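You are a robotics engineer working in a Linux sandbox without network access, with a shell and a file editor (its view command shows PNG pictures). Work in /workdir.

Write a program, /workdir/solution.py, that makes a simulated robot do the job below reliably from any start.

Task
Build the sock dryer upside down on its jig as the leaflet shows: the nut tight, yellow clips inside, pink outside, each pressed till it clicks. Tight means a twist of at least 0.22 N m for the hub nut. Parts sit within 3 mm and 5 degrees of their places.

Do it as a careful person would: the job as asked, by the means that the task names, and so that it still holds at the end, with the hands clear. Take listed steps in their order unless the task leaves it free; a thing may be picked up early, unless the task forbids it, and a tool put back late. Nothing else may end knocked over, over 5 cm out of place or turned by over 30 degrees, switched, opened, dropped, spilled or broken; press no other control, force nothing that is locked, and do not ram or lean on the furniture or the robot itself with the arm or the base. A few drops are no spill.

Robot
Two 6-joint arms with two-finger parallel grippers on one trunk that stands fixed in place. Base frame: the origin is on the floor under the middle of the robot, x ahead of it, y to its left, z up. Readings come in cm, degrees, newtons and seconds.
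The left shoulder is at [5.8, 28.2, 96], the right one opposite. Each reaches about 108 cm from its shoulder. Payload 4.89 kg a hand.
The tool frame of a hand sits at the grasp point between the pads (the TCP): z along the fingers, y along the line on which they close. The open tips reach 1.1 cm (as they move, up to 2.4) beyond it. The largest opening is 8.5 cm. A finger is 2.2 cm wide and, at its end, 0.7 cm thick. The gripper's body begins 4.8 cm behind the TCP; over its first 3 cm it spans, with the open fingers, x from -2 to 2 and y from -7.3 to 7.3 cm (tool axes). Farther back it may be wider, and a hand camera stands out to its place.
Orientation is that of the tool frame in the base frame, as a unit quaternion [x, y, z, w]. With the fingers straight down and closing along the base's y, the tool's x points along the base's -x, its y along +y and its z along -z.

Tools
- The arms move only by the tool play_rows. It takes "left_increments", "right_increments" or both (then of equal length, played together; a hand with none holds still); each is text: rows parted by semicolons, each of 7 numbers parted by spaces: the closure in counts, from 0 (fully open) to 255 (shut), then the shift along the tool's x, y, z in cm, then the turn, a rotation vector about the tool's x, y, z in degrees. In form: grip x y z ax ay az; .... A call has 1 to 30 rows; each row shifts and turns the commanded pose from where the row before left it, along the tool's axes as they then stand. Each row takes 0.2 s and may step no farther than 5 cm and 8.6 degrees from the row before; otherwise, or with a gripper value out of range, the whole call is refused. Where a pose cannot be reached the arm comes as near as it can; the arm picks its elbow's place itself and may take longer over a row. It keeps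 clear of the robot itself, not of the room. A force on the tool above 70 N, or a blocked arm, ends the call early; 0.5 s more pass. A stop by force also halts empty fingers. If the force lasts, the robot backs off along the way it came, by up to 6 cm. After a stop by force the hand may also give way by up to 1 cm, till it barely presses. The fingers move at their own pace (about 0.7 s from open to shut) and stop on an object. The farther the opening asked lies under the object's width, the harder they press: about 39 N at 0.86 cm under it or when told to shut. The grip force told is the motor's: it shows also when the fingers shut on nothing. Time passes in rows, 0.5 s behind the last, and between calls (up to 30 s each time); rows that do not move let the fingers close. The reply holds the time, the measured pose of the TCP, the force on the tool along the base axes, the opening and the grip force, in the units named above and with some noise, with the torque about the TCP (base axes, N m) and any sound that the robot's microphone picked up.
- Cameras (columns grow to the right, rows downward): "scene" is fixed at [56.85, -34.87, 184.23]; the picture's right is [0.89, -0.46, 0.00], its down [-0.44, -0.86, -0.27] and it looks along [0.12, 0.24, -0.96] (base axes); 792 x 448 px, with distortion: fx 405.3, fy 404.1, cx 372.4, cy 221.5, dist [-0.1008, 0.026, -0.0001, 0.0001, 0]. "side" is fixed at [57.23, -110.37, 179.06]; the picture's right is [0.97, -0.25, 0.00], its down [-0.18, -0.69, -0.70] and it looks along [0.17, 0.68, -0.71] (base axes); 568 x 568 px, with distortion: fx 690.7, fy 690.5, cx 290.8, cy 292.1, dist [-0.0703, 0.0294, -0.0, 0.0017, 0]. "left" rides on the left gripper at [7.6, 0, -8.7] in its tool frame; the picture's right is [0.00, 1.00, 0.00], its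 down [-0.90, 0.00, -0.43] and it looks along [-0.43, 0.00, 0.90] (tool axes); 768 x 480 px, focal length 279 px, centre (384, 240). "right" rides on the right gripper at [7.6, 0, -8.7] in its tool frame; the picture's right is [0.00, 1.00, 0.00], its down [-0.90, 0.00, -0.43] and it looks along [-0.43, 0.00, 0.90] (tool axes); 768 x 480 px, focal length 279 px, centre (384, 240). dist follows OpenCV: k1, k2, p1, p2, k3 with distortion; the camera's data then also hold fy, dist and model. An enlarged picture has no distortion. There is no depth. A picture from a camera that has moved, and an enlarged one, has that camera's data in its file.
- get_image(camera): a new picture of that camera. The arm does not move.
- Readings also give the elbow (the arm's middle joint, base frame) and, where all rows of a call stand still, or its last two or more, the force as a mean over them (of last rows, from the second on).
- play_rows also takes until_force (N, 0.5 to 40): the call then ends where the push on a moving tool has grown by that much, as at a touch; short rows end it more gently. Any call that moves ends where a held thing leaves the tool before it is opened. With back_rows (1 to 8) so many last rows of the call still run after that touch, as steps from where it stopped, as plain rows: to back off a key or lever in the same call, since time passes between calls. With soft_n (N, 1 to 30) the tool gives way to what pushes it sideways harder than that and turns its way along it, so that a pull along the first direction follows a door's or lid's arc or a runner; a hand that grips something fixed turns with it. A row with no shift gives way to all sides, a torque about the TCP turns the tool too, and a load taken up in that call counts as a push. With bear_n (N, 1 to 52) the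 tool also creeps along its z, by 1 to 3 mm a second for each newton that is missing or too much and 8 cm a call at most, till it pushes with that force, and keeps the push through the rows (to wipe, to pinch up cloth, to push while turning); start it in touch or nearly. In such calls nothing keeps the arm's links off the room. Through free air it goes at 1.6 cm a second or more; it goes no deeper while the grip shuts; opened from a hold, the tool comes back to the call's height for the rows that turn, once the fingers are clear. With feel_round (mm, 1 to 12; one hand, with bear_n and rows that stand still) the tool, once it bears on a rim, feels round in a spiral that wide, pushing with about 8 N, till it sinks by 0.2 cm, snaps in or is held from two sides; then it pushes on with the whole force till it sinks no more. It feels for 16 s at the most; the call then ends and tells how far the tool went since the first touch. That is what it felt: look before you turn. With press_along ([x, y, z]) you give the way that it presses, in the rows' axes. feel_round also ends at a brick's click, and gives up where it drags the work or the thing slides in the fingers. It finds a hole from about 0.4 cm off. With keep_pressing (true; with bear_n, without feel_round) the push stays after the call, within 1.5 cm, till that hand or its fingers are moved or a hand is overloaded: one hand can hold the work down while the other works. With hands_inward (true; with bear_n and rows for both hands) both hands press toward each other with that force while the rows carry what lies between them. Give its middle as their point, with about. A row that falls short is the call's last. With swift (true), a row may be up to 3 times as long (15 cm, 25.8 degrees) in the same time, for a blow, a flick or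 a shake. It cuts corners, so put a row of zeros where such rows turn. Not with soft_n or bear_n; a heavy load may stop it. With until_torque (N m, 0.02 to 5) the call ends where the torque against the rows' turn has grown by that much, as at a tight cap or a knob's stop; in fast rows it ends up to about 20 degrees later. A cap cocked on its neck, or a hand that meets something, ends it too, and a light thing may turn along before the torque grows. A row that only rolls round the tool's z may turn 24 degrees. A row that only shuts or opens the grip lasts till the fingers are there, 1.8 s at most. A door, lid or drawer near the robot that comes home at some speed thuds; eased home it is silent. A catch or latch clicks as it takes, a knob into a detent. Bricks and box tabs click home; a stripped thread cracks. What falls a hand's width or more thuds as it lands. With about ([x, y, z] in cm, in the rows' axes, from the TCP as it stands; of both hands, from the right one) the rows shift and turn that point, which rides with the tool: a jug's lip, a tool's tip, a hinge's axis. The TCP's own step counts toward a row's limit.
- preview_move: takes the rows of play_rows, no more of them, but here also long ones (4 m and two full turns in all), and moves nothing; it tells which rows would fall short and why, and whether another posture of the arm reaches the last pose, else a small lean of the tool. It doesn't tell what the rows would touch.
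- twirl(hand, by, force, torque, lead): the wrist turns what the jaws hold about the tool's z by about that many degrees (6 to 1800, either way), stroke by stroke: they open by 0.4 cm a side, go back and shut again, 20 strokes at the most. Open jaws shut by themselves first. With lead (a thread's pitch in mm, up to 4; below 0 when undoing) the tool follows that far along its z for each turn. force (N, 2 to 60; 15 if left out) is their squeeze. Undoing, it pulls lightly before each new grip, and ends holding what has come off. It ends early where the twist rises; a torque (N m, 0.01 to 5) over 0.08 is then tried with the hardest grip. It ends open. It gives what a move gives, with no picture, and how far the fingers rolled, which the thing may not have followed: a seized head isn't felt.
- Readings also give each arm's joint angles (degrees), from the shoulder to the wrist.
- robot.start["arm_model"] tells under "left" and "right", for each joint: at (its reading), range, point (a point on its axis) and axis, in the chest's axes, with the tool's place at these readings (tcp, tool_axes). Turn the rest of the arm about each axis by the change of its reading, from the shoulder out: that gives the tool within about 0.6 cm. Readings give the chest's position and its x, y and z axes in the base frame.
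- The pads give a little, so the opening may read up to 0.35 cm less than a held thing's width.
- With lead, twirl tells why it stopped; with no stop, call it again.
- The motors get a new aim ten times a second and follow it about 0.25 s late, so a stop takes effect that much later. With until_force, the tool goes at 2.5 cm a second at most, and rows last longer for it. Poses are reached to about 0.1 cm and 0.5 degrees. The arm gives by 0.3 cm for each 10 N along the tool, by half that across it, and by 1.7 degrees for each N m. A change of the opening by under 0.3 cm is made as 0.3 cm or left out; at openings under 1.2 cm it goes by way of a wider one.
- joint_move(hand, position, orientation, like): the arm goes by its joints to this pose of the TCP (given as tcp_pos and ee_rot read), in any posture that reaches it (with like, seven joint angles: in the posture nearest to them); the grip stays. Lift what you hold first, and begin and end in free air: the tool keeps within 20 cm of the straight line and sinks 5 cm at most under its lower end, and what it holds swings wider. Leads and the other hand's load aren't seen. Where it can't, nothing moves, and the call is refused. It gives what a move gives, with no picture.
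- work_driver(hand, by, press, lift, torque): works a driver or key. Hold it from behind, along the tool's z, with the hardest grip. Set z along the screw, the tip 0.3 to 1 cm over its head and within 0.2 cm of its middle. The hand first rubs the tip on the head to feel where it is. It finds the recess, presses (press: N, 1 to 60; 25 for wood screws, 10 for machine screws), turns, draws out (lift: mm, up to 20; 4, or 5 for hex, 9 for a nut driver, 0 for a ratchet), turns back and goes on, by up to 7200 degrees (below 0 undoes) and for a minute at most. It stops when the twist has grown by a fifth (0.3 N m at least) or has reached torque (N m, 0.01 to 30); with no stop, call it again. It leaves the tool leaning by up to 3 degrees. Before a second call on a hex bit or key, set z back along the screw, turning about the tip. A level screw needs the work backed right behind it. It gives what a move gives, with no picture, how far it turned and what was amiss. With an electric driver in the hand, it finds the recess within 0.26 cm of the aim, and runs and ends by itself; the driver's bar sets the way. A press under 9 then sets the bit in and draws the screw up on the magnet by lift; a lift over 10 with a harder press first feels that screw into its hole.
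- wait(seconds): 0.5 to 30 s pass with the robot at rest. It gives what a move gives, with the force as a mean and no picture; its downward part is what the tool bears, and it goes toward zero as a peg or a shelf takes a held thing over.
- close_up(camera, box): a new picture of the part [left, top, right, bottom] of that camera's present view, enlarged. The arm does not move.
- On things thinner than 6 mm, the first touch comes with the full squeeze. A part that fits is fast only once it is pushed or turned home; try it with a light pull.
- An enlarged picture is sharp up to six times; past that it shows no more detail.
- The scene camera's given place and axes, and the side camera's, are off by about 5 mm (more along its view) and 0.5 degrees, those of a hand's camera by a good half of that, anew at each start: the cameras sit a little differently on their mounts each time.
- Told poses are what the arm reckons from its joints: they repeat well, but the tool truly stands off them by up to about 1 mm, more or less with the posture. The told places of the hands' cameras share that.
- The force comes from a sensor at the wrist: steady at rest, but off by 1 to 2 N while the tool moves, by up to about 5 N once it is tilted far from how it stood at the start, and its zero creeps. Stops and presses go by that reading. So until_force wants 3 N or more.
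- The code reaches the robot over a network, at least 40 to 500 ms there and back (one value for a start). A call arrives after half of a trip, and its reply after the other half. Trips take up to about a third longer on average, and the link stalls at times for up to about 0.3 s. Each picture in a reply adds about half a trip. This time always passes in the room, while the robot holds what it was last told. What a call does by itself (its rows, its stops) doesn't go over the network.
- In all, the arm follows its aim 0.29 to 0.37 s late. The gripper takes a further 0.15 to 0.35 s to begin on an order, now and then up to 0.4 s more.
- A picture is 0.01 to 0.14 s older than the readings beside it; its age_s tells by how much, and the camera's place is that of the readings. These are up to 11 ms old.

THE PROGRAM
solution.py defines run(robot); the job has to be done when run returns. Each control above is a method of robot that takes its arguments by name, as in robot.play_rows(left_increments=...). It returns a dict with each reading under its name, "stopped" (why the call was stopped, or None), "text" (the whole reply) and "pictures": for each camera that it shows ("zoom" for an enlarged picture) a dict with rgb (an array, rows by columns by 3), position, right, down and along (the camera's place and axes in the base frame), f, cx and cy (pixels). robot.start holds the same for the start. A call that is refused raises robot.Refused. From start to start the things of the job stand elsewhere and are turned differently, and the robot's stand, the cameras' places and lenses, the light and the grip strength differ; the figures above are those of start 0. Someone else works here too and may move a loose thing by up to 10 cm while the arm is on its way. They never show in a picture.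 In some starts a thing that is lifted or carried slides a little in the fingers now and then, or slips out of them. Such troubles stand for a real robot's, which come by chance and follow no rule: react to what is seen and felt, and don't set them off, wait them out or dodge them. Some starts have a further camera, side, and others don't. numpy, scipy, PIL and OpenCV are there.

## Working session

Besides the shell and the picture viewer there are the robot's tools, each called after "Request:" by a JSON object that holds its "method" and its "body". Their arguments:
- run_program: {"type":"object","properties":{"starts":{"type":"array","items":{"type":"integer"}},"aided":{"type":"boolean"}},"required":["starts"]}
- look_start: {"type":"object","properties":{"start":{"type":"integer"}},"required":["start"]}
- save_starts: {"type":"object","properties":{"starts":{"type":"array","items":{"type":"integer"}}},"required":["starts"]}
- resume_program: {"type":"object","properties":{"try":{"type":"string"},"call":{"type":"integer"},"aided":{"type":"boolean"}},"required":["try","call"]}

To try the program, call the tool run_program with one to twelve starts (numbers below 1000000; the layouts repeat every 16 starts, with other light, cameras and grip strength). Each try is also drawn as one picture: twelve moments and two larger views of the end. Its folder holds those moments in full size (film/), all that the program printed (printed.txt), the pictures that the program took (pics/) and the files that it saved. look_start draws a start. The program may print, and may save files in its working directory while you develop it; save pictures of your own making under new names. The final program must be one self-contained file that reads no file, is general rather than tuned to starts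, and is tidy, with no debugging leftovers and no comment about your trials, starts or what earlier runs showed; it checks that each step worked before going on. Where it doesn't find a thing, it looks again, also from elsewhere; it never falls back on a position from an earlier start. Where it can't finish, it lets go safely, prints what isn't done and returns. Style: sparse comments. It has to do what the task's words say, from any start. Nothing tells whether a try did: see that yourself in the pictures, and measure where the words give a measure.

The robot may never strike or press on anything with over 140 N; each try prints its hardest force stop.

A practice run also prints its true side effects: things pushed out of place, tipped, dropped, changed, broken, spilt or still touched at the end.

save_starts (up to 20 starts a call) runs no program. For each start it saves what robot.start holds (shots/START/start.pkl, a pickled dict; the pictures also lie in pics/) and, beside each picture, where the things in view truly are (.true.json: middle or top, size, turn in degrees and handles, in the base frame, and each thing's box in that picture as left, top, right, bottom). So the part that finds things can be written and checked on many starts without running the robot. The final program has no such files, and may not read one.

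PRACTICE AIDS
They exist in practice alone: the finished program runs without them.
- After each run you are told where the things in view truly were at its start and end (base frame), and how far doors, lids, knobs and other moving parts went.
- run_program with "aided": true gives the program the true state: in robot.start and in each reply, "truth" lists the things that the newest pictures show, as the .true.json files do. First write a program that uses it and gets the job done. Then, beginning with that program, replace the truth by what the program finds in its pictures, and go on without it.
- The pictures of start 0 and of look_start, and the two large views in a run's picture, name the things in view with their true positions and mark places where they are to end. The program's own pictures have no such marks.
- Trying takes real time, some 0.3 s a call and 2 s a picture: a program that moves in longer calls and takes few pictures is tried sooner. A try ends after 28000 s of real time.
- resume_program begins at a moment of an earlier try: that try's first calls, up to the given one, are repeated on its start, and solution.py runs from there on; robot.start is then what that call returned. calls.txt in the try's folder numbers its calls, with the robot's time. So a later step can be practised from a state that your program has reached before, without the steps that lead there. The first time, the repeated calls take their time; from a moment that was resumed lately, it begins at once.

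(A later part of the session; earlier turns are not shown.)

```bash
cd /workdir && sed -n 1,420p solution.py
```

```text
"""Builds the sock dryer on its jig: six arms, the hub nut, the yellow clips, the pink clips.

Lengths are in cm and angles in degrees. A pose is a 4x4 matrix in the base frame.
"""
import copy
import itertools

import cv2
import numpy as np
from scipy import ndimage
from scipy.spatial import ConvexHull
from scipy.spatial.transform import Rotation

UP = np.array([0.0, 0.0, 1.0])


# ---------------------------------------------------------------- poses

def rot(vector):
    return cv2.Rodrigues(np.radians(np.asarray(vector, float)))[0]


def pose(position=(0, 0, 0), turn=(0, 0, 0)):
    T = np.eye(4)
    T[:3, :3] = rot(turn) if np.ndim(turn) == 1 else turn
    T[:3, 3] = position
    return T


def flat(x, y, z, yaw=0.0):
    return pose((x, y, z), (0, 0, yaw))


def inv(T):
    return pose(-T[:3, :3].T @ T[:3, 3], T[:3, :3].T)


def apply(T, points):
    return np.asarray(points, float) @ T[:3, :3].T + T[:3, 3]


def shifted(T, step):
    return pose(T[:3, 3] + step, T[:3, :3])


def raised(T, height):
    return shifted(T, height * UP)


def turn_between(A, B):
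    """Rotation vector from A to B in A's axes."""
    return Rotation.from_matrix(A[:3, :3].T @ B[:3, :3]).as_rotvec(degrees=True)


def distance(A, B):
    return float(np.linalg.norm(A[:3, 3] - B[:3, 3]))


def is_near(A, B, length, angle):
    return distance(A, B) < length and np.linalg.norm(turn_between(A, B)) < angle


def bearing(vector):
    return float(np.degrees(np.arctan2(vector[1], vector[0])))


def yaw_of(T):
    return bearing(T[:3, 0])


def lean_of(T):
    return float(np.degrees(np.arccos(np.clip(T[2, 2], -1, 1))))


def heading(yaw):
    return np.array([np.cos(np.radians(yaw)), np.sin(np.radians(yaw)), 0.0])


def tool(position, yaw=0.0, tilt=0.0, roll=0.0):
    """Fingers down, the camera looking along yaw; tilt swings the fingertips that way."""
    turn = rot((0, 0, yaw)) @ rot((roll, 0, 0)) @ rot((0, -tilt, 0)) @ np.diag([-1.0, 1.0, -1.0])
    return pose(position, turn)


# ---------------------------------------------------------------- pictures

class View:
    """A picture with its camera; `told` is the camera's pose as the robot gives it."""

    def __init__(self, picture, correction=None):
        self.rgb = np.asarray(picture["rgb"], np.float32)
        self.smooth = cv2.GaussianBlur(self.rgb, (0, 0), 0.8)
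        axes = np.array([picture["right"], picture["down"], picture["along"]], float).T
        self.told = pose(picture["position"], Rotation.from_matrix(axes).as_matrix())
        self.camera = self.told if correction is None else self.told @ correction
        self.focal = np.array([picture["f"], picture.get("fy", picture["f"])], float)
        self.centre = np.array([picture["cx"], picture["cy"]], float) - 0.5
        self.dist = picture.get("dist")
        self.size = np.array(self.rgb.shape[1::-1])
        self.hidden = np.zeros(self.rgb.shape[:2], np.uint8)

    def pixels(self, local):
        """Pixels of points given in the camera's frame."""
        xy = local[..., :2] / np.maximum(local[..., 2:], 0.5)
        if self.dist is not None:
            k1, k2, p1, p2, k3 = self.dist
            x, y = xy[..., 0], xy[..., 1]
            r2 = np.minimum(x * x + y * y, 2.0)
            gain = 1 + r2 * (k1 + r2 * (k2 + r2 * k3))
            xy = np.stack([x * gain + 2 * p1 * x * y + p2 * (r2 + 2 * x * x),
                           y * gain + p1 * (r2 + 2 * y * y) + 2 * p2 * x * y], -1)
        return xy * self.focal + self.centre

    def project(self, points):
        return self.pixels(apply(inv(self.camera), points))

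    def hide(self, corners):
        """Leaves out what a convex body with these corners covers."""
        cv2.fillConvexPoly(self.hidden, cv2.convexHull(self.project(corners).astype(np.int32)), 1)

    def without_shadows(self):
        view = copy.copy(self)
        view.smooth = 110 * self.smooth / (self.smooth.mean(2, keepdims=True) + 20)
        return view

    def shows(self, uv, margin=0):
        cell = np.clip(uv, margin, self.size - 1 - margin)
        return np.all(cell == uv, -1) & (self.hidden[cell[..., 1].astype(int), cell[..., 0].astype(int)] == 0)

    def sample(self, uv):
        grid = np.asarray(uv, np.float32)
        rows = grid.reshape(-1, grid.shape[-2], 2)
        values = cv2.remap(self.smooth, rows[..., 0], rows[..., 1], cv2.INTER_LINEAR,
                           borderMode=cv2.BORDER_REPLICATE)
        return values.reshape(grid.shape[:-1] + (3,))


# Colour weights that fall across an edge, from a part's face outward.
LIGHT = (0.33, 0.34, 0.33)
TEAL = (-1.0, 0.5, 0.5)
WOOD = (1.0, 0.0, -1.0)
WHITE = (-0.5, 0.0, 1.0)
YELLOW = (0.25, 0.25, -1.0)
PINK = (0.45, -1.0, 0.35)


class Edges:
    """Sample points along a part's edges, in the part's frame.

    A point counts where the face `front` looks toward the camera and the face `back` away.
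    """

    def __init__(self):
        self.rows = []

    def line(self, a, b, outward, colour, front=None, back=None, spacing=0.25, tag=0):
        a, b = np.array(a, float), np.array(b, float)
        length = np.linalg.norm(b - a)
        count = max(2, int(length / spacing + 0.37))
        for share in (np.arange(count) + 0.5) / count:
            self.point(a + share * (b - a), (b - a) / length, outward, colour, front, back, tag)

    def point(self, at, tangent, outward, colour, front=None, back=None, tag=0):
        faces = [np.zeros(3) if face is None else face for face in (front, back)]
        self.rows.append(np.concatenate([at, tangent, outward, colour, *faces, [tag]]))

    def circle(self, centre, radius, colour, sign=1, count=24, tag=0):
        for angle in np.arange(count) * 360.0 / count:
            out = heading(angle)
            self.point(centre + radius * out, heading(angle + 90), sign * out, colour, tag=tag)

    def wall(self, a, b, out, depth, colour, spacing=0.25, tag=0):
        """The rim a-b of a top face and the foot of the wall below it."""
        a, b, out = np.array(a, float), np.array(b, float), np.array(out, float)
        self.line(a, b, out, colour, back=out, spacing=spacing, tag=tag)
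        self.line(a, b, out, LIGHT, front=out, spacing=spacing, tag=tag)
        if depth:
            self.line(a - depth * UP, b - depth * UP, out, colour, front=out, spacing=2 * spacing, tag=tag)

    def table(self):
        return np.array(self.rows)


def tagged(edges, *tags):
    return edges[np.isin(edges[:, 18], tags)]


def find_edges(view, local, edges, reach):
    """Searches across each edge point, `local` being the part's pose in the camera's frame.

    Returns the rows of the points in view, the pixels found, the normals and the contrasts.
    """
    turn = local[:3, :3]
    points = apply(local, edges[:, 0:3])
    uv = view.pixels(points)
    front = np.sum(edges[:, 12:15] @ turn.T * points, 1)
    back = np.sum(edges[:, 15:18] @ turn.T * points, 1)
    rows = np.flatnonzero(view.shows(uv, 4) & (front <= 0) & (back >= 0) & (points[:, 2] > 2))
    if not len(rows):
        return rows, np.zeros((0, 2)), np.zeros((0, 2)), np.zeros(0)
    edges, points, uv = edges[rows], points[rows], uv[rows]
    along = view.pixels(points + 0.01 * edges[:, 3:6] @ turn.T) - uv
    along /= np.linalg.norm(along, axis=1, keepdims=True) + 1e-9
    normal = along[:, ::-1] * [1, -1]
    out = view.pixels(points + 0.01 * edges[:, 6:9] @ turn.T) - uv
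    normal *= np.where(np.sum(normal * out, 1) < 0, -1, 1)[:, None]

    scale = view.focal[0] / np.median(points[:, 2])
    span = float(np.clip(reach * scale, 2.0, 70.0))
    offsets = np.arange(-np.ceil(span) - 2, np.ceil(span) + 2.25, 0.5)
    line = uv[:, None] + offsets[None, :, None] * normal[:, None]
    spread = np.clip(0.04 * scale, 0.7, 3.0)
    colours = sum(view.sample(line + k * spread * along[:, None]) for k in (-2, -1, 0, 1, 2)) / 5
    profile = np.einsum("nkc,nc->nk", colours, edges[:, 9:12])
    fall = profile[:, :-4] - profile[:, 4:]
    offsets = offsets[2:-2]
    peak = (fall[:, 1:-1] >= fall[:, :-2]) & (fall[:, 1:-1] > fall[:, 2:])
    best = np.argmax(peak * fall[:, 1:-1] * np.exp(-0.7 * (offsets[1:-1] / span) ** 2), 1) + 1
    index = np.arange(len(rows))
    low, top, high = fall[index, best - 1], fall[index, best], fall[index, best + 1]
    fine = np.clip(0.25 * (high - low) / np.maximum(2 * top - low - high, 1e-6), -0.5, 0.5)
    found = uv + (offsets[best] + fine)[:, None] * normal
    return rows, found, normal, top * peak[index, best - 1]


class Fit:
    """Fits parameters to edges. Each item is (view, edges, x -> the part's pose in that camera)."""

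    def __init__(self, items, start, spread, reaches=(0.5, 0.25, 0.12, 0.06)):
        start, spread = np.array(start, float), np.array(spread, float)
        self.items, self.x = items, start.copy()
        for reach in reaches:
            self.match(reach)
            for step in range(5):
                errors = self.errors(self.x)
                slopes = np.stack([(self.errors(self.x + 1e-3 * unit) - errors) / 1e-3
                                   for unit in np.eye(len(start))], 1)
                limit = np.maximum(0.6, self.scales * reach * 0.6 ** (step + 1))
                weights = self.weights / (1 + (errors / limit) ** 2) ** 2 / np.maximum(limit, 1.0) ** 2
                normal = slopes.T @ (slopes * weights[:, None]) + np.diag(spread ** -2.0)
                pull = slopes.T @ (weights * errors) + (self.x - start) / spread ** 2
                self.x = self.x - np.linalg.solve(normal, pull)
        self.residuals = self.errors(self.x)
        self.good = (self.weights > 0) & (np.abs(self.residuals) < np.maximum(0.8, 0.025 * self.scales))

    def match(self, reach):
        self.matches, weights, scales, tags, owners = [], [], [], [], []
        for number, (view, edges, place) in enumerate(self.items):
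            local = place(self.x)
            rows, found, normal, contrast = find_edges(view, local, edges, reach)
            self.matches.append((edges[rows, :3], found, normal))
            weights.append(np.clip(contrast / 12.0, 0, 1) ** 2 * (contrast > 2.5))
            scales.append(view.focal[0] / apply(local, edges[rows, :3])[:, 2])
            tags.append(edges[rows, 18])
            owners.append(np.full(len(rows), number))
        self.weights, self.scales = np.concatenate(weights), np.concatenate(scales)
        self.tags, self.owners = np.concatenate(tags), np.concatenate(owners)

    def errors(self, x):
        return np.concatenate([np.sum((view.pixels(apply(place(x), points)) - found) * normal, 1)
                               for (view, _, place), (points, found, normal) in zip(self.items, self.matches)])

    def share(self, *tags):
        """The share of the points in view (with one of these tags) that lie on an edge."""
        chosen = np.isin(self.tags, tags) if tags else np.ones(len(self.tags), bool)
        return float(self.good[chosen].mean()) if chosen.sum() >= 4 else 0.0


class Solid:
    """A part of one colour, made of convex pieces, for fitting its outline from any side."""

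    def __init__(self, *pieces, spacing=0.15):
        self.planes, rows = [], []
        for number, corners in enumerate(pieces):
            hull = ConvexHull(corners)
            self.planes.append(hull.equations)
            for face, neighbours in enumerate(hull.neighbors):
                for corner, other in enumerate(neighbours):
                    front, back = hull.equations[face, :3], hull.equations[other, :3]
                    if front @ back < 0.9999:
                        edges = Edges()
                        a, b = hull.points[np.delete(hull.simplices[face], corner)]
                        edges.line(a, b, front + back, (0, 0, 0), front, back, spacing, tag=number)
                        rows += edges.rows
        self.table = np.array(rows)

    def outline(self, local, colour):
        """The edge points on the outline, `local` being the part's pose in the camera's frame."""
        eye = inv(local)[:3, 3]
        rays = self.table[:, :3] - eye
        keep = (np.sum(self.table[:, 12:15] * rays, 1) < 0) & (np.sum(self.table[:, 15:18] * rays, 1) > 0)
        table, rays = self.table[keep], rays[keep]
        keep = np.ones(len(table), bool)
        for number, planes in enumerate(self.planes):
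            slope = rays @ planes[:, :3].T
            cross = (-0.01 - planes[:, :3] @ eye - planes[:, 3]) / np.where(slope == 0, 1e-9, slope)
            covered = np.where(slope < 0, cross, -np.inf).max(1) < np.where(slope >= 0, cross, np.inf).min(1)
            keep &= ~covered | (table[:, 18] == number)
        table = table[keep]
        table[:, 9:12], table[:, 12:18] = colour, 0
        return table


def rings(*levels, count=12):
    """Corners of a round piece from (radius, height) pairs."""
    return [radius * heading(360.0 * (k + 0.5) / count) + height * UP for radius, height in levels for k in range(count)]


# ---------------------------------------------------------------- the parts

TABLE = 74.0

# Jig: origin on the table under the hub's stud, x toward the middle of a side of its plate.
PLATE_HALF, PLATE_TOP, RIB_TOP = 15.4, 0.8, 1.6
HUB_RADIUS, HUB_TOP, STUD_RADIUS, STUD_TOP = 3.6, 2.72, 0.8, 4.07
PIN_CIRCLE = 2.3
SPOKES = (30, 90, 150, -150, -90, -30)
HOOK_MIDDLE, HOOK_RADIUS, HOOK_WIRE, HOOK_HEIGHT = 11.25, 2.33, 0.3, 1.22

# Arm: origin under its pin hole, x toward the sockets.
ARM_START, ARM_END, ARM_HALF, ARM_TOP, COLLAR_TOP = -0.75, 13.75, 0.7, 1.2, 1.4
ARM_MIDDLE = (ARM_START + ARM_END) / 2
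SOCKET_AT = {"yellow": 6.85, "pink": 12.5}

# Nut: origin under its middle.
NUT_RADIUS, NUT_FLANGE, KNOB_RADIUS, NUT_TOP = 3.3, 0.4, 1.8, 2.4

# Clip: origin at the peg's tip, z toward the jaws, y across its flat faces.
CLIP_HALF, PEG_LENGTH, CLIP_TOP = 0.59, 1.0, 6.8
CLIP_OUTLINE = ((1.0, 1.82), (0.53, 5.5), (0.28, CLIP_TOP))
LEVER_INSIDE = ((-0.05, CLIP_TOP), (-0.05, 4.4), (0.77, 1.79))

# Block that holds the clips: origin on the table under its middle, x along it.
BLOCK_HALF, BLOCK_TOP = (7.5, 4.5), 1.6
BLOCK_HOLES = [(x, y) for x in (-5.5, 0.0, 5.5) for y in (-2.8, 2.8)]

# Leaflet: origin at the middle of its foot, x toward its back.
LEAFLET_HALF, LEAFLET_LENGTH, LEAFLET_LEAN = 21.15, 30.3, 30.0

COUNT = {"arm": 6, "nut": 1, "yellow": 6, "pink": 6}
NAME = {"arm": "arm", "nut": "hub nut", "yellow": "yellow clip", "pink": "pink clip"}
COLOUR = {"arm": "teal", "yellow": "yellow", "pink": "pink"}
OUTLINE, SLOT, RIB, PIN, END, HOLE, BORE = range(1, 8)
PEG = 0


def jig_edges():
    edges = Edges()
    for spoke in SPOKES:
        out, side = heading(spoke - 30), heading(spoke + 60)
        middle = PLATE_HALF * out + PLATE_TOP * UP
        edges.wall(middle - 7.3 * side, middle + 7.3 * side, out, 0, WOOD, spacing=0.6, tag=OUTLINE)
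        out, side = heading(spoke), heading(spoke + 90)
        for sign in (1, -1):
            slot, rib = 0.8 * sign * side + HUB_TOP * UP, 0.68 * sign * side + RIB_TOP * UP
            edges.line(slot + 1.6 * out, slot + 3.3 * out, -sign * side, LIGHT, spacing=0.15, tag=SLOT)
            edges.line(rib + 5 * out, rib + 14 * out, sign * side, LIGHT, spacing=0.8, tag=RIB)
        edges.circle(PIN_CIRCLE * out + 2.64 * UP, 0.3, LIGHT, count=8, tag=PIN)
    edges.circle(3.97 * UP, STUD_RADIUS, LIGHT, count=16, tag=PIN)
    return edges.table()


def hook_edges():
    edges = Edges()
    for start, end, y in ((4.6, 8.1, 0), (HOOK_MIDDLE - 0.5, HOOK_MIDDLE + 0.5, HOOK_RADIUS),
                          (HOOK_MIDDLE - 0.5, HOOK_MIDDLE + 0.5, -HOOK_RADIUS)):
        for sign in (1, -1):
            edges.line((start, y + sign * HOOK_WIRE, HOOK_HEIGHT), (end, y + sign * HOOK_WIRE, HOOK_HEIGHT),
                       (0, sign, 0), WHITE, spacing=0.15, tag=RIB)
    return edges.table()


def arm_edges():
    edges = Edges()
    for sign in (1, -1):
        side = np.array([0, sign * ARM_HALF, ARM_TOP])
        edges.wall(side + (ARM_START + 0.1, 0, 0), side + (ARM_END - 0.1, 0, 0), (0, sign, 0), ARM_TOP, TEAL, tag=OUTLINE)
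    for x, sign in ((ARM_START, -1), (ARM_END, 1)):
        edges.wall((x, -0.6, ARM_TOP), (x, 0.6, ARM_TOP), (sign, 0, 0), ARM_TOP, TEAL, spacing=0.1, tag=END)
    edges.circle(ARM_TOP * UP, 0.325, LIGHT, sign=-1, count=20, tag=HOLE)
    for x in SOCKET_AT.values():
        edges.circle(np.array([x, 0, 1.3]), 0.31, LIGHT, sign=-1, count=20, tag=BORE)
    return edges.table()


def nut_edges():
    edges = Edges()
    corners = rings((NUT_RADIUS, NUT_FLANGE), count=32)
    for k, corner in enumerate(corners):
        edges.wall(corners[k - 1], corner, heading(k * 360 / 32), NUT_FLANGE, LIGHT, spacing=0.3, tag=OUTLINE)
    return edges.table()


def block_edges():
    edges = Edges()
    x, y = BLOCK_HALF
    for sign in (1, -1):
        edges.wall((-x, sign * y, BLOCK_TOP), (x, sign * y, BLOCK_TOP), (0, sign, 0), BLOCK_TOP, WOOD, 0.5, OUTLINE)
        edges.wall((sign * x, -y, BLOCK_TOP), (sign * x, y, BLOCK_TOP), (sign, 0, 0), BLOCK_TOP, WOOD, 0.5, OUTLINE)
    for hole in BLOCK_HOLES:
        edges.circle(np.array([*hole, BLOCK_TOP]), 0.345, LIGHT, sign=-1, count=20, tag=BORE)
    return edges.table()


def leaflet_edges():
    edges = Edges()
    slope = rot((0, LEAFLET_LEAN, 0)) @ UP
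    edges.line((0, -LEAFLET_HALF, 0), (0, LEAFLET_HALF, 0), -slope, LIGHT, spacing=1.0, tag=OUTLINE)
    for sign in (1, -1):
        corner = np.array([0, sign * LEAFLET_HALF, 0])
        edges.line(corner, corner + LEAFLET_LENGTH * slope, (0, sign, 0), LIGHT, spacing=1.0, tag=END)
    return edges.table()


JIG_EDGES, HOOK_EDGES, ARM_EDGES, NUT_EDGES = jig_edges(), hook_edges(), arm_edges(), nut_edges()
BLOCK_EDGES, LEAFLET_EDGES = block_edges(), leaflet_edges()
ARM_SOLID = Solid([(x, y, z) for x in (ARM_START, ARM_END) for y in (-ARM_HALF, ARM_HALF) for z in (0, ARM_TOP)],
                  *(np.add(rings((0.65, ARM_TOP), (0.65, COLLAR_TOP)), (x, 0, 0)) for x in SOCKET_AT.values()))
CLIP_SOLID = Solid(rings((0.21, 0), (0.285, 0.08), (0.285, 1.1)), rings((0.64, PEG_LENGTH), (0.64, 1.35)),
                   rings((0.25, 1.25), (0.25, 4)),
```

Request:
{"method": "run_program", "body": {"starts": [127,128,130,131,132,133,134,135,136,137,138,139]}}

```text
start 127: the program ran to its end; ended at 916 s after 473 calls; force stops 0; side effects: none; picture: runs/061_start127/film.png
truly, at the start (base frame, cm): dryer arm middle [70.2, 8.7, 74.7], turned -131.0 degrees; dryer arm middle [70.4, -30.0, 74.7], turned -71.0 degrees; dryer arm middle [73.7, 35.4, 74.7], turned 13.0 degrees; dryer arm middle [100.7, -27.2, 74.7], turned 89.0 degrees; dryer arm middle [77.0, 24.2, 74.7], turned -85.0 degrees; dryer arm middle [71.6, -47.0, 74.7], turned 21.0 degrees; hub nut middle [84.1, 45.5, 75.2], turned -4.0 degrees; yellow sock clip middle [85.0, 33.0, 78.0], turned -90.0 degrees; yellow sock clip middle [85.0, 27.5, 78.0], turned -90.0 degrees; yellow sock clip middle [85.0, 22.0, 78.0], turned -90.0 degrees; yellow sock clip middle [90.6, 33.0, 78.0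], turned -90.0 degrees; yellow sock clip middle [90.6, 27.5, 78.0], turned -90.0 degrees; yellow sock clip middle [90.6, 22.0, 78.0], turned -90.0 degrees; pink sock clip middle [85.0, -30.0, 78.0], turned -90.0 degrees; pink sock clip middle [85.0, -35.5, 78.0], turned -90.0 degrees; pink sock clip middle [85.0, -41.0, 78.0], turned -90.0 degrees
truly, at the end (base frame, cm): dryer arm middle [75.7, 0.4, 76.3], turned 150.0 degrees; dryer arm middle [83.3, -12.8, 76.3], turned -90.0 degrees; dryer arm middle [90.9, 0.3, 76.3], turned 30.0 degrees; dryer arm middle [83.4, 4.8, 76.3], turned 90.0 degrees; dryer arm middle [90.9, -8.4, 76.3], turned -30.0 degrees; dryer arm middle [75.6, -8.3, 76.3], turned -150.0 degrees; hub nut middle [83.3, -4.0, 78.0], turned 17.0 degrees; yellow sock clip middle [75.4, 0.6, 79.4], turned -30.0 degrees; yellow sock clip middle [83.4, 5.1, 79.4], turned -90.0 degrees; yellow sock clip middle [91.2, -8.6, 79.4], turned 149.0 degrees; yellow sock clip middle [75.4, -8.5, 79.4], turned 30.0 degrees; yellow sock clip middle [83.3, -13.1, 79.4], turned 90.0 degrees; yellow sock clip middle [91.2, 0.5, 79.4], turned -150.0 degrees; pink sock clip middle [96.0, 3.3, 79.4], turned 31.0 degrees; pink sock clip middle [83.4, 10.7, 79.4], turned -90.0 degrees; pink sock clip middle [70.6, 3.4, 79.4], turned -30.0 degrees
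The dryer is built.

start 128: the program ran to its end; ended at 1117 s after 526 calls; force stops 0; side effects: none; picture: runs/061_start128/film.png
truly, at the start (base frame, cm): dryer arm middle [75.4, 22.4, 74.7], turned -89.0 degrees; dryer arm middle [66.2, -28.5, 74.7], turned -68.0 degrees; dryer arm middle [67.7, 7.2, 74.7], turned 31.0 degrees; dryer arm middle [68.7, -53.1, 74.7], turned -155.0 degrees; dryer arm middle [70.3, 21.4, 74.7], turned 101.0 degrees; dryer arm middle [74.7, -36.7, 74.7], turned -98.0 degrees; hub nut middle [108.1, 24.8, 75.2], turned 168.0 degrees; yellow sock clip middle [80.0, 28.0, 78.0], turned -90.0 degrees; yellow sock clip middle [80.0, 22.5, 78.0], turned -90.0 degrees; yellow sock clip middle [80.0, 17.0, 78.0], turned -90.0 degrees; yellow sock clip middle [85.6, 28.0, 78.0], turned -90.0 degrees; yellow sock clip middle [85.6, 22.5, 78.0], turned -90.0 degrees; yellow sock clip middle [85.6, 17.0, 78.0], turned -90.0 degrees; pink sock clip middle [80.0, -35.0, 78.0], turned -90.0 degrees; pink sock clip middle [80.0, -40.5, 78.0], turned -90.0 degrees; pink sock clip middle [80.0, -46.0, 78.0], turned -90.0 degrees
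truly, at the end (base frame, cm): dryer arm middle [85.9, -13.5, 76.3], turned -31.0 degrees; dryer arm middle [78.2, -17.8, 76.3], turned -91.0 degrees; dryer arm middle [70.7, -4.6, 76.3], turned 150.0 degrees; dryer arm middle [78.4, -0.3, 76.3], turned 89.0 degrees; dryer arm middle [85.9, -4.7, 76.3], turned 30.0 degrees; dryer arm middle [70.7, -13.4, 76.3], turned -150.0 degrees; hub nut middle [78.3, -9.0, 78.0], turned -139.0 degrees; yellow sock clip middle [70.4, -4.4, 79.4], turned -30.0 degrees; yellow sock clip middle [78.4, 0.1, 79.4], turned -91.0 degrees; yellow sock clip middle [86.2, -13.7, 79.4], turned 149.0 degrees; yellow sock clip middle [70.4, -13.6, 79.4], turned 31.0 degrees; yellow sock clip middle [78.2, -18.1, 79.4], turned 89.0 degrees; yellow sock clip middle [86.2, -4.5, 79.4], turned 30.0 degrees; pink sock clip middle [91.0, -16.5, 79.4], turned 150.0 degrees; pink sock clip middle [78.5, 5.7, 79.4], turned -90.0 degrees; pink sock clip middle [65.6, -1.7, 79.4], turned -30.0 degrees
The dryer is built.

start 130: the program ran to its end; ended at 944 s after 462 calls; force stops 0; side effects: none; picture: runs/061_start130/film.png
truly, at the start (base frame, cm): dryer arm middle [65.5, 10.4, 74.7], turned -27.0 degrees; dryer arm middle [63.8, -36.7, 74.7], turned -61.0 degrees; dryer arm middle [65.2, 3.1, 74.7], turned -3.0 degrees; dryer arm middle [67.0, -57.1, 74.7], turned -65.0 degrees; dryer arm middle [76.0, 30.4, 74.7], turned -90.0 degrees; dryer arm middle [84.3, -58.8, 74.7], turned -177.0 degrees; hub nut middle [96.3, -30.9, 75.2], turned -97.0 degrees; yellow sock clip middle [80.0, 23.0, 78.0], turned -90.0 degrees; yellow sock clip middle [80.0, 17.5, 78.0], turned -90.0 degrees; yellow sock clip middle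 [80.0, 12.0, 78.0], turned -90.0 degrees; yellow sock clip middle [85.6, 23.0, 78.0], turned -90.0 degrees; yellow sock clip middle [85.6, 17.5, 78.0], turned -90.0 degrees; yellow sock clip middle [85.6, 12.0, 78.0], turned -90.0 degrees; pink sock clip middle [80.0, -40.0, 78.0], turned -90.0 degrees; pink sock clip middle [80.0, -45.5, 78.0], turned -90.0 degrees; pink sock clip middle [80.0, -51.0, 78.0], turned -90.0 degrees
truly, at the end (base frame, cm): dryer arm middle [85.8, -9.6, 76.3], turned 30.0 degrees; dryer arm middle [70.7, -18.4, 76.3], turned -149.0 degrees; dryer arm middle [78.2, -5.3, 76.3], turned 90.0 degrees; dryer arm middle [78.2, -22.8, 76.3], turned -90.0 degrees; dryer arm middle [85.8, -18.5, 76.3], turned -30.0 degrees; dryer arm middle [70.6, -9.6, 76.3], turned 150.0 degrees; hub nut middle [78.2, -14.0, 78.0], turned -22.0 degrees; yellow sock clip middle [70.3, -9.5, 79.4], turned 150.0 degrees; yellow sock clip middle [86.1, -18.7, 79.4], turned 150.0 degrees; yellow sock clip middle [86.1, -9.4, 79.4], turned -150.0 degrees; yellow sock clip middle [70.4, -18.6, 79.4], turned 31.0 degrees; yellow sock clip middle [78.2, -23.1, 79.4], turned 90.0 degrees; yellow sock clip middle [78.2, -4.9, 79.4], turned -90.0 degrees; pink sock clip middle [90.9, -21.5, 79.4], turned 150.0 degrees; pink sock clip middle [78.2, -28.7, 79.4], turned 90.0 degrees; pink sock clip middle [65.6, -21.5, 79.4], turned 31.0 degrees
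The dryer is built.

start 131: the program ran to its end; ended at 1230 s after 619 calls; force stops 0; side effects: none; picture: runs/061_start131/film.png
truly, at the start (base frame, cm): dryer arm middle [72.7, 20.7, 74.7], turned -128.0 degrees; dryer arm middle [105.7, -39.1, 74.7], turned -27.0 degrees; dryer arm middle [64.1, 0.4, 74.7], turned -92.0 degrees; dryer arm middle [73.7, -44.2, 74.7], turned 160.0 degrees; dryer arm middle [102.4, 28.5, 74.7], turned 80.0 degrees; dryer arm middle [72.6, -28.1, 74.7], turned 107.0 degrees; hub nut middle [101.1, 13.7, 75.2], turned 108.0 degrees; yellow sock clip middle [85.0, 33.0, 78.0], turned -90.0 degrees; yellow sock clip middle [85.0, 27.5, 78.0], turned -90.0 degrees; yellow sock clip middle [85.0, 22.0, 78.0], turned -90.0 degrees; yellow sock clip middle [90.6, 33.0, 78.0], turned -90.0 degrees; yellow sock clip middle [90.6, 27.5, 78.0], turned -90.0 degrees; yellow sock clip middle [90.6, 22.0, 78.0], turned -90.0 degrees; pink sock clip middle [85.0, -30.0, 78.0], turned -90.0 degrees; pink sock clip middle [85.0, -35.5, 78.0], turned -90.0 degrees; pink sock clip middle [85.0, -41.0, 78.0], turned -90.0 degrees
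truly, at the end (base frame, cm): dryer arm middle [90.9, 0.4, 76.3], turned 30.0 degrees; dryer arm middle [75.7, 0.5, 76.3], turned 149.0 degrees; dryer arm middle [83.4, 4.8, 76.3], turned 89.0 degrees; dryer arm middle [75.7, -8.4, 76.3], turned -150.0 degrees; dryer arm middle [90.9, -8.4, 76.3], turned -30.0 degrees; dryer arm middle [83.2, -12.8, 76.3], turned -91.0 degrees; hub nut middle [83.3, -4.0, 78.0], turned 93.0 degrees; yellow sock clip middle [75.4, -8.5, 79.4], turned 30.0 degrees; yellow sock clip middle [83.4, 5.1, 79.4], turned -90.0 degrees; yellow sock clip middle [91.2, -8.5, 79.4], turned 150.0 degrees; yellow sock clip middle [75.4, 0.7, 79.4], turned 149.0 degrees; yellow sock clip middle [83.2, -13.1, 79.4], turned -91.0 degrees; yellow sock clip middle [91.2, 0.5, 79.4], turned -150.0 degrees; pink sock clip middle [96.0, 3.3, 79.4], turned 30.0 degrees; pink sock clip middle [83.2, -18.7, 79.4], turned 89.0 degrees; pink sock clip middle [70.6, -11.3, 79.4], turned 31.0 degrees
Trouble: the arm lay awkwardly and must be laid down anew.
Trouble: the arm slipped out.
Trouble: the hub nut isn't where it was.
Trouble: the yellow clip slipped out.
The dryer is built.

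start 132: the program ran to its end; ended at 943 s after 494 calls; force stops 0; side effects: none; picture: runs/061_start132/film.png
truly, at the start (base frame, cm): dryer arm middle [70.2, 23.4, 74.7], turned 69.0 degrees; dryer arm middle [64.2, -24.6, 74.7], turned -71.0 degrees; dryer arm middle [93.5, 43.3, 74.7], turned -8.0 degrees; dryer arm middle [83.5, -17.9, 74.7], turned -159.0 degrees; dryer arm middle [73.3, 39.7, 74.7], turned 74.0 degrees; dryer arm middle [68.5, -42.5, 74.7], turned 95.0 degrees; hub nut middle [106.8, 34.5, 75.2], turned -164.0 degrees; yellow sock clip middle [80.0, 38.0, 78.0], turned -90.0 degrees; yellow sock clip middle [80.0, 32.5, 78.0], turned -90.0 degrees; yellow sock clip middle [80.0, 27.0, 78.0], turned -90.0 degrees; yellow sock clip middle [85.6, 38.0, 78.0], turned -90.0 degrees; yellow sock clip middle [85.6, 32.5, 78.0], turned -90.0 degrees; yellow sock clip middle [85.6, 27.0, 78.0], turned -90.0 degrees; pink sock clip middle [80.0, -25.0, 78.0], turned -90.0 degrees; pink sock clip middle [80.0, -30.5, 78.0], turned -90.0 degrees; pink sock clip middle [80.0, -36.0, 78.0], turned -90.0 degrees
truly, at the end (base frame, cm): dryer arm middle [70.6, -3.4, 76.3], turned -150.0 degrees; dryer arm middle [78.3, -7.9, 76.3], turned -90.0 degrees; dryer arm middle [85.8, 5.4, 76.3], turned 31.0 degrees; dryer arm middle [85.8, -3.5, 76.3], turned -30.0 degrees; dryer arm middle [70.7, 5.3, 76.3], turned 150.0 degrees; dryer arm middle [78.2, 9.7, 76.3], turned 90.0 degrees; hub nut middle [78.3, 0.9, 78.0], turned 130.0 degrees; yellow sock clip middle [70.4, 5.4, 79.4], turned -29.0 degrees; yellow sock clip middle [78.2, 10.0, 79.4], turned -90.0 degrees; yellow sock clip middle [86.1, -3.6, 79.4], turned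 150.0 degrees; yellow sock clip middle [70.4, -3.6, 79.4], turned 31.0 degrees; yellow sock clip middle [78.3, -8.2, 79.4], turned 90.0 degrees; yellow sock clip middle [86.1, 5.6, 79.4], turned -149.0 degrees; pink sock clip middle [91.0, -6.4, 79.4], turned 150.0 degrees; pink sock clip middle [78.3, -13.8, 79.4], turned 89.0 degrees; pink sock clip middle [65.5, 8.2, 79.4], turned -29.0 degrees
The dryer is built.

start 133: the program ran to its end; ended at 1129 s after 538 calls; force stops 0; side effects: none; picture: runs/061_start133/film.png
truly, at the start (base frame, cm): dryer arm middle [71.7, 7.8, 74.7], turned 54.0 degrees; dryer arm middle [111.1, -32.5, 74.7], turned -1.0 degrees; dryer arm middle [77.2, 23.6, 74.7], turned -59.0 degrees; dryer arm middle [68.6, -27.3, 74.7], turned -95.0 degrees; dryer arm middle [74.8, 38.3, 74.7], turned -49.0 degrees; dryer arm middle [74.9, -53.0, 74.7], turned 175.0 degrees; hub nut middle [96.7, 10.2, 75.2], turned -98.0 degrees; yellow sock clip middle [85.0, 28.0, 78.0], turned -90.0 degrees; yellow sock clip middle [85.0, 22.5, 78.0], turned -90.0 degrees; yellow sock clip middle [85.0, 17.0, 78.0], turned -90.0 degrees; yellow sock clip middle [90.6, 28.0, 78.0], turned -90.0 degrees; yellow sock clip middle [90.6, 22.5, 78.0], turned -90.0 degrees; yellow sock clip middle [90.6, 17.0, 78.0], turned -90.0 degrees; pink sock clip middle [85.0, -35.0, 78.0], turned -90.0 degrees; pink sock clip middle [85.0, -40.5, 78.0], turned -90.0 degrees; pink sock clip middle [85.0, -46.0, 78.0], turned -90.0 degrees
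truly, at the end (base frame, cm): dryer arm middle [75.7, -4.5, 76.3], turned 150.0 degrees; dryer arm middle [83.4, -0.2, 76.3], turned 90.0 degrees; dryer arm middle [90.9, -13.4, 76.3], turned -30.0 degrees; dryer arm middle [75.6, -13.3, 76.3], turned -150.0 degrees; dryer arm middle [90.9, -4.6, 76.3], turned 30.0 degrees; dryer arm middle [83.3, -17.7, 76.3], turned -90.0 degrees; hub nut middle [83.3, -9.0, 78.0], turned -142.0 degrees; yellow sock clip middle [75.4, -4.4, 79.4], turned -30.0 degrees; yellow sock clip middle [91.2, -13.6, 79.4], turned 150.0 degrees; yellow sock clip middle [91.2, -4.4, 79.4], turned -150.0 degrees; yellow sock clip middle [75.4, -13.5, 79.4], turned 30.0 degrees; yellow sock clip middle [83.3, -18.1, 79.4], turned 90.0 degrees; yellow sock clip middle [83.4, 0.1, 79.4], turned -91.0 degrees; pink sock clip middle [96.0, -16.3, 79.4], turned 150.0 degrees; pink sock clip middle [83.2, -23.7, 79.4], turned 89.0 degrees; pink sock clip middle [70.5, -16.3, 79.4], turned 30.0 degrees
The dryer is built.

start 134: the program ran to its end; ended at 1216 s after 627 calls; force stops 0; side effects: none; picture: runs/061_start134/film.png
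truly, at the start (base frame, cm): dryer arm middle [101.5, 32.4, 74.7], turned 69.0 degrees; dryer arm middle [64.3, -32.5, 74.7], turned -109.0 degrees; dryer arm middle [64.7, 33.1, 74.7], turned 66.0 degrees; dryer arm middle [73.3, -25.7, 74.7], turned 80.0 degrees; dryer arm middle [72.2, 31.3, 74.7], turned 80.0 degrees; dryer arm middle [60.2, -1.6, 74.7], turned 95.0 degrees; hub nut middle [95.0, 17.7, 75.2], turned -129.0 degrees; yellow sock clip middle [80.0, 38.0, 78.0], turned -90.0 degrees; yellow sock clip middle [80.0, 32.5, 78.0], turned -90.0 degrees; yellow sock clip middle [80.0, 27.0, 78.0], turned -90.0 degrees; yellow sock clip middle [85.6, 38.0, 78.0], turned -90.0 degrees; yellow sock clip middle [85.6, 32.5, 78.0], turned -90.0 degrees; yellow sock clip middle [85.6, 27.0, 78.0], turned -90.0 degrees; pink sock clip middle [80.0, -25.0, 78.0], turned -90.0 degrees; pink sock clip middle [80.0, -30.5, 78.0], turned -90.0 degrees; pink sock clip middle [80.0, -36.0, 78.0], turned -90.0 degrees
truly, at the end (base frame, cm): dryer arm middle [85.8, 5.4, 76.3], turned 30.0 degrees; dryer arm middle [78.2, -7.7, 76.3], turned -90.0 degrees; dryer arm middle [78.3, 9.8, 76.3], turned 90.0 degrees; dryer arm middle [85.9, -3.3, 76.3], turned -30.0 degrees; dryer arm middle [70.6, -3.4, 76.3], turned -150.0 degrees; dryer arm middle [70.6, 5.4, 76.3], turned 150.0 degrees; hub nut middle [78.2, 1.0, 78.0], turned 81.0 degrees; yellow sock clip middle [70.3, -3.5, 79.4], turned 30.0 degrees; yellow sock clip middle [78.3, 10.1, 79.4], turned -91.0 degrees; yellow sock clip middle [86.1, -3.5, 79.4], turned 150.0 degrees; yellow sock clip middle [70.3, 5.5, 79.4], turned 150.0 degrees; yellow sock clip middle [78.2, -8.0, 79.4], turned 91.0 degrees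; yellow sock clip middle [86.1, 5.6, 79.4], turned -151.0 degrees; pink sock clip middle [91.0, 8.3, 79.4], turned 30.0 degrees; pink sock clip middle [78.3, 15.7, 79.4], turned -90.0 degrees; pink sock clip middle [65.5, -6.4, 79.4], turned -150.0 degrees
Trouble: the arm isn't where it was.
The dryer is built.

start 135: the program ran to its end; ended at 576 s after 274 calls; force stops 0; side effects: none; picture: runs/061_start135/film.png
truly, at the start (base frame, cm): dryer arm middle [66.4, 31.0, 74.7], turned 76.0 degrees; dryer arm middle [73.5, -27.3, 74.7], turned 80.0 degrees; dryer arm middle [59.9, 33.2, 74.7], turned -90.0 degrees; dryer arm middle [92.1, -24.2, 74.7], turned -100.0 degrees; dryer arm middle [66.2, 17.1, 74.7], turned -150.0 degrees; dryer arm middle [65.7, -28.0, 74.7], turned -69.0 degrees; hub nut middle [82.0, 47.2, 75.2], turned -93.0 degrees; yellow sock clip middle [80.0, 38.0, 78.0], turned -90.0 degrees; yellow sock clip middle [80.0, 32.5, 78.0], turned -90.0 degrees; yellow sock clip middle [80.0, 27.0, 78.0], turned -90.0 degrees; yellow sock clip middle [85.6, 38.0, 78.0], turned -90.0 degrees; yellow sock clip middle [85.6, 32.5, 78.0], turned -90.0 degrees; yellow sock clip middle [85.6, 27.0, 78.0], turned -90.0 degrees; pink sock clip middle [80.0, -25.0, 78.0], turned -90.0 degrees; pink sock clip middle [80.0, -30.5, 78.0], turned -90.0 degrees; pink sock clip middle [80.0, -36.0, 78.0], turned -90.0 degrees
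truly, at the end (base frame, cm): dryer arm middle [86.1, -2.9, 76.3], turned -25.0 degrees; dryer arm middle [70.6, 5.1, 76.3], turned 153.0 degrees; dryer arm middle [70.8, -3.6, 76.3], turned -148.0 degrees; dryer arm middle [78.1, 9.8, 76.3], turned 92.0 degrees; dryer arm middle [85.9, 5.5, 76.3], turned 32.0 degrees; dryer arm middle [78.7, -7.7, 76.3], turned -86.0 degrees; hub nut middle [78.3, 1.1, 78.0], turned -162.0 degrees; yellow sock clip middle [80.0, 38.0, 78.0], turned -90.0 degrees; yellow sock clip middle [80.0, 32.5, 78.0], turned -90.0 degrees; yellow sock clip middle [80.0, 27.0, 78.0], turned -90.0 degrees; yellow sock clip middle [85.6, 38.0, 78.0], turned -90.0 degrees; yellow sock clip middle [85.6, 32.5, 78.0], turned -90.0 degrees; yellow sock clip middle [85.6, 27.0, 78.0], turned -90.0 degrees; pink sock clip middle [80.0, -25.0, 78.0], turned -90.0 degrees; pink sock clip middle [80.0, -30.5, 78.0], turned -90.0 degrees; pink sock clip middle [80.0, -36.0, 78.0], turned -90.0 degrees
Trouble: the arm isn't where it was.
Trouble: the hub nut isn't where it was.
Trouble: the dryer doesn't look as it should.
Trouble: the dryer doesn't look as it should.
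Trouble: the dryer doesn't look as it should.
Trouble: the dryer doesn't look as it should.
Trouble: the dryer doesn't look as it should.
Trouble: the dryer doesn't look as it should.
Trouble: the dryer doesn't look as it should.
Trouble: the dryer doesn't look as it should.
Trouble: the dryer doesn't look as it should.
Trouble: the dryer doesn't look as it should.
Trouble: the dryer doesn't look as it should.
Trouble: the dryer doesn't look as it should.
Trouble: the dryer doesn't look as it should.
Trouble: the dryer doesn't look as it should.
Trouble: the dryer doesn't look as it should.
Trouble: the dryer doesn't look as it should.
Trouble: the dryer doesn't look as it should.
Trouble: the dryer doesn't look as it should.
Trouble: the dryer doesn't look as it should.
Trouble: the dryer doesn't look as it should.
Not done: lining up the arms; the yellow clips; the pink clips; the last check.

start 136: the program ran to its end; ended at 1145 s after 542 calls; force stops 0; side effects: none; picture: runs/061_start136/film.png
truly, at the start (base frame, cm): dryer arm middle [67.0, 26.6, 74.7], turned 100.0 degrees; dryer arm middle [71.3, -32.8, 74.7], turned -95.0 degrees; dryer arm middle [70.4, 13.6, 74.7], turned -155.0 degrees; dryer arm middle [65.9, -18.9, 74.7], turned 103.0 degrees; dryer arm middle [76.0, 37.9, 74.7], turned 110.0 degrees; dryer arm middle [100.0, -26.9, 74.7], turned -114.0 degrees; hub nut middle [109.2, 22.6, 75.2], turned 23.0 degrees; yellow sock clip middle [85.0, 33.0, 78.0], turned -90.0 degrees; yellow sock clip middle [85.0, 27.5, 78.0], turned -90.0 degrees; yellow sock clip middle [85.0, 22.0, 78.0], turned -90.0 degrees; yellow sock clip middle [90.6, 33.0, 78.0], turned -90.0 degrees; yellow sock clip middle [90.6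, 27.5, 78.0], turned -90.0 degrees; yellow sock clip middle [90.6, 22.0, 78.0], turned -90.0 degrees; pink sock clip middle [85.0, -30.0, 78.0], turned -90.0 degrees; pink sock clip middle [85.0, -35.5, 78.0], turned -90.0 degrees; pink sock clip middle [85.0, -41.0, 78.0], turned -90.0 degrees
truly, at the end (base frame, cm): dryer arm middle [75.7, 0.4, 76.3], turned 151.0 degrees; dryer arm middle [83.3, 4.8, 76.3], turned 91.0 degrees; dryer arm middle [90.9, 0.4, 76.3], turned 30.0 degrees; dryer arm middle [83.3, -12.7, 76.3], turned -90.0 degrees; dryer arm middle [90.9, -8.4, 76.3], turned -31.0 degrees; dryer arm middle [75.7, -8.3, 76.3], turned -150.0 degrees; hub nut middle [83.3, -3.9, 78.0], turned -75.0 degrees; yellow sock clip middle [75.4, 0.5, 79.4], turned 151.0 degrees; yellow sock clip middle [83.3, 5.1, 79.4], turned -89.0 degrees; yellow sock clip middle [91.2, -8.6, 79.4], turned 150.0 degrees; yellow sock clip middle [75.4, -8.5, 79.4], turned 31.0 degrees; yellow sock clip middle [83.3, -13.0, 79.4], turned 90.0 degrees; yellow sock clip middle [91.2, 0.6, 79.4], turned -149.0 degrees; pink sock clip middle [96.0, -11.4, 79.4], turned 150.0 degrees; pink sock clip middle [83.3, -18.6, 79.4], turned 90.0 degrees; pink sock clip middle [70.5, 3.2, 79.4], turned -30.0 degrees
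The dryer is built.

start 137: the program ran to its end; ended at 1354 s after 607 calls; force stops 0; side effects: none; picture: runs/061_start137/film.png
truly, at the start (base frame, cm): dryer arm middle [85.7, 6.6, 74.7], turned 165.0 degrees; dryer arm middle [72.0, -44.8, 74.7], turned 13.0 degrees; dryer arm middle [107.2, 17.1, 74.7], turned 17.0 degrees; dryer arm middle [80.4, -33.2, 74.7], turned 5.0 degrees; dryer arm middle [79.1, 26.8, 74.7], turned -92.0 degrees; dryer arm middle [103.1, -49.1, 74.7], turned 69.0 degrees; hub nut middle [95.8, -30.0, 75.2], turned -97.0 degrees; yellow sock clip middle [85.0, 23.0, 78.0], turned -90.0 degrees; yellow sock clip middle [85.0, 17.5, 78.0], turned -90.0 degrees; yellow sock clip middle [85.0, 12.0, 78.0], turned -90.0 degrees; yellow sock clip middle [90.6, 23.0, 78.0], turned -90.0 degrees; yellow sock clip middle [90.6, 17.5, 78.0], turned -90.0 degrees; yellow sock clip middle [90.6, 12.0, 78.0], turned -90.0 degrees; pink sock clip middle [85.0, -40.0, 78.0], turned -90.0 degrees; pink sock clip middle [85.0, -45.5, 78.0], turned -90.0 degrees; pink sock clip middle [85.0, -51.0, 78.0], turned -90.0 degrees
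truly, at the end (base frame, cm): dryer arm middle [90.8, -18.5, 76.3], turned -30.0 degrees; dryer arm middle [75.7, -9.7, 76.3], turned 150.0 degrees; dryer arm middle [90.9, -9.6, 76.3], turned 30.0 degrees; dryer arm middle [75.6, -18.4, 76.3], turned -151.0 degrees; dryer arm middle [83.4, -5.2, 76.3], turned 89.0 degrees; dryer arm middle [83.2, -22.8, 76.3], turned -91.0 degrees; hub nut middle [83.3, -14.0, 78.0], turned -106.0 degrees; yellow sock clip middle [75.5, -9.5, 79.4], turned -30.0 degrees; yellow sock clip middle [91.1, -18.7, 79.4], turned 150.0 degrees; yellow sock clip middle [91.1, -9.5, 79.4], turned -149.0 degrees; yellow sock clip middle [75.3, -18.5, 79.4], turned -151.0 degrees; yellow sock clip middle [83.2, -23.2, 79.4], turned 90.0 degrees; yellow sock clip middle [83.4, -4.9, 79.4], turned 89.0 degrees; pink sock clip middle [95.9, -21.5, 79.4], turned 150.0 degrees; pink sock clip middle [83.1, -28.8, 79.4], turned 90.0 degrees; pink sock clip middle [70.6, -6.7, 79.4], turned -30.0 degrees
Trouble: the arm isn't where it was.
Trouble: the pink clip slipped out.
The dryer is built.

start 138: the program ran to its end; ended at 1214 s after 582 calls; force stops 0; side effects: none; picture: runs/061_start138/film.png
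truly, at the start (base frame, cm): dryer arm middle [66.9, 12.9, 74.7], turned 83.0 degrees; dryer arm middle [71.9, -39.5, 74.7], turned 96.0 degrees; dryer arm middle [71.0, 20.7, 74.7], turned 88.0 degrees; dryer arm middle [70.6, -24.8, 74.7], turned -18.0 degrees; dryer arm middle [99.6, 11.3, 74.7], turned 3.0 degrees; dryer arm middle [102.6, -53.9, 74.7], turned 0.0 degrees; hub nut middle [78.3, 22.0, 75.2], turned -88.0 degrees; yellow sock clip middle [85.0, 28.0, 78.0], turned -90.0 degrees; yellow sock clip middle [85.0, 22.5, 78.0], turned -90.0 degrees; yellow sock clip middle [85.0, 17.0, 78.0], turned -90.0 degrees; yellow sock clip middle [90.6, 28.0, 78.0], turned -90.0 degrees; yellow sock clip middle [90.6, 22.5, 78.0], turned -90.0 degrees; yellow sock clip middle [90.6, 17.0, 78.0], turned -90.0 degrees; pink sock clip middle [85.0, -35.0, 78.0], turned -90.0 degrees; pink sock clip middle [85.0, -40.5, 78.0], turned -90.0 degrees; pink sock clip middle [85.0, -46.0, 78.0], turned -90.0 degrees
truly, at the end (base frame, cm): dryer arm middle [83.3, -0.2, 76.3], turned 89.0 degrees; dryer arm middle [83.2, -17.8, 76.3], turned -90.0 degrees; dryer arm middle [90.8, -4.6, 76.3], turned 30.0 degrees; dryer arm middle [75.6, -13.4, 76.3], turned -150.0 degrees; dryer arm middle [90.8, -13.4, 76.3], turned -30.0 degrees; dryer arm middle [75.6, -4.6, 76.3], turned 150.0 degrees; hub nut middle [83.2, -9.0, 78.0], turned 171.0 degrees; yellow sock clip middle [83.2, -18.1, 79.4], turned -92.0 degrees; yellow sock clip middle [91.1, -4.5, 79.4], turned -151.0 degrees; yellow sock clip middle [91.1, -13.6, 79.4], turned 149.0 degrees; yellow sock clip middle [75.3, -4.5, 79.4], turned -30.0 degrees; yellow sock clip middle [75.3, -13.6, 79.4], turned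 30.0 degrees; yellow sock clip middle [83.3, 0.1, 79.4], turned -90.0 degrees; pink sock clip middle [96.0, -1.7, 79.4], turned 29.0 degrees; pink sock clip middle [83.2, -23.7, 79.4], turned 90.0 degrees; pink sock clip middle [70.5, -16.4, 79.4], turned 31.0 degrees
Trouble: the nut sits askew in the fingers.
Trouble: the yellow clip slipped out.
The dryer is built.

start 139: the program ran to its end; ended at 1056 s after 528 calls; force stops 0; side effects: none; picture: runs/061_start139/film.png
truly, at the start (base frame, cm): dryer arm middle [63.8, 25.7, 74.7], turned -108.0 degrees; dryer arm middle [74.3, -25.2, 74.7], turned 9.0 degrees; dryer arm middle [72.5, 12.5, 74.7], turned -155.0 degrees; dryer arm middle [66.8, -35.7, 74.7], turned -175.0 degrees; dryer arm middle [60.3, 3.5, 74.7], turned 89.0 degrees; dryer arm middle [69.6, -50.6, 74.7], turned -26.0 degrees; hub nut middle [72.5, 27.3, 75.2], turned 171.0 degrees; yellow sock clip middle [80.0, 33.0, 78.0], turned -90.0 degrees; yellow sock clip middle [80.0, 27.5, 78.0], turned -90.0 degrees; yellow sock clip middle [80.0, 22.0, 78.0], turned -90.0 degrees; yellow sock clip middle [85.6, 33.0, 78.0], turned -90.0 degrees; yellow sock clip middle [85.6, 27.5, 78.0], turned -90.0 degrees; yellow sock clip middle [85.6, 22.0, 78.0], turned -90.0 degrees; pink sock clip middle [80.0, -30.0, 78.0], turned -90.0 degrees; pink sock clip middle [80.0, -35.5, 78.0], turned -90.0 degrees; pink sock clip middle [80.0, -41.0, 78.0], turned -90.0 degrees
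truly, at the end (base frame, cm): dryer arm middle [85.9, 0.4, 76.3], turned 30.0 degrees; dryer arm middle [70.6, 0.3, 76.3], turned 151.0 degrees; dryer arm middle [85.9, -8.4, 76.3], turned -30.0 degrees; dryer arm middle [78.4, -12.8, 76.3], turned -90.0 degrees; dryer arm middle [78.3, 4.7, 76.3], turned 90.0 degrees; dryer arm middle [70.7, -8.5, 76.3], turned -150.0 degrees; hub nut middle [78.3, -4.0, 78.0], turned 141.0 degrees; yellow sock clip middle [70.4, 0.5, 79.4], turned 150.0 degrees; yellow sock clip middle [78.3, 5.1, 79.4], turned -89.0 degrees; yellow sock clip middle [86.1, -8.6, 79.4], turned 150.0 degrees; yellow sock clip middle [70.5, -8.7, 79.4], turned 30.0 degrees; yellow sock clip middle [78.4, -13.1, 79.4], turned 89.0 degrees; yellow sock clip middle [86.2, 0.6, 79.4], turned 31.0 degrees; pink sock clip middle [91.0, -11.4, 79.4], turned 150.0 degrees; pink sock clip middle [78.4, -18.7, 79.4], turned 90.0 degrees; pink sock clip middle [65.6, -11.5, 79.4], turned 30.0 degrees
The dryer is built.
```

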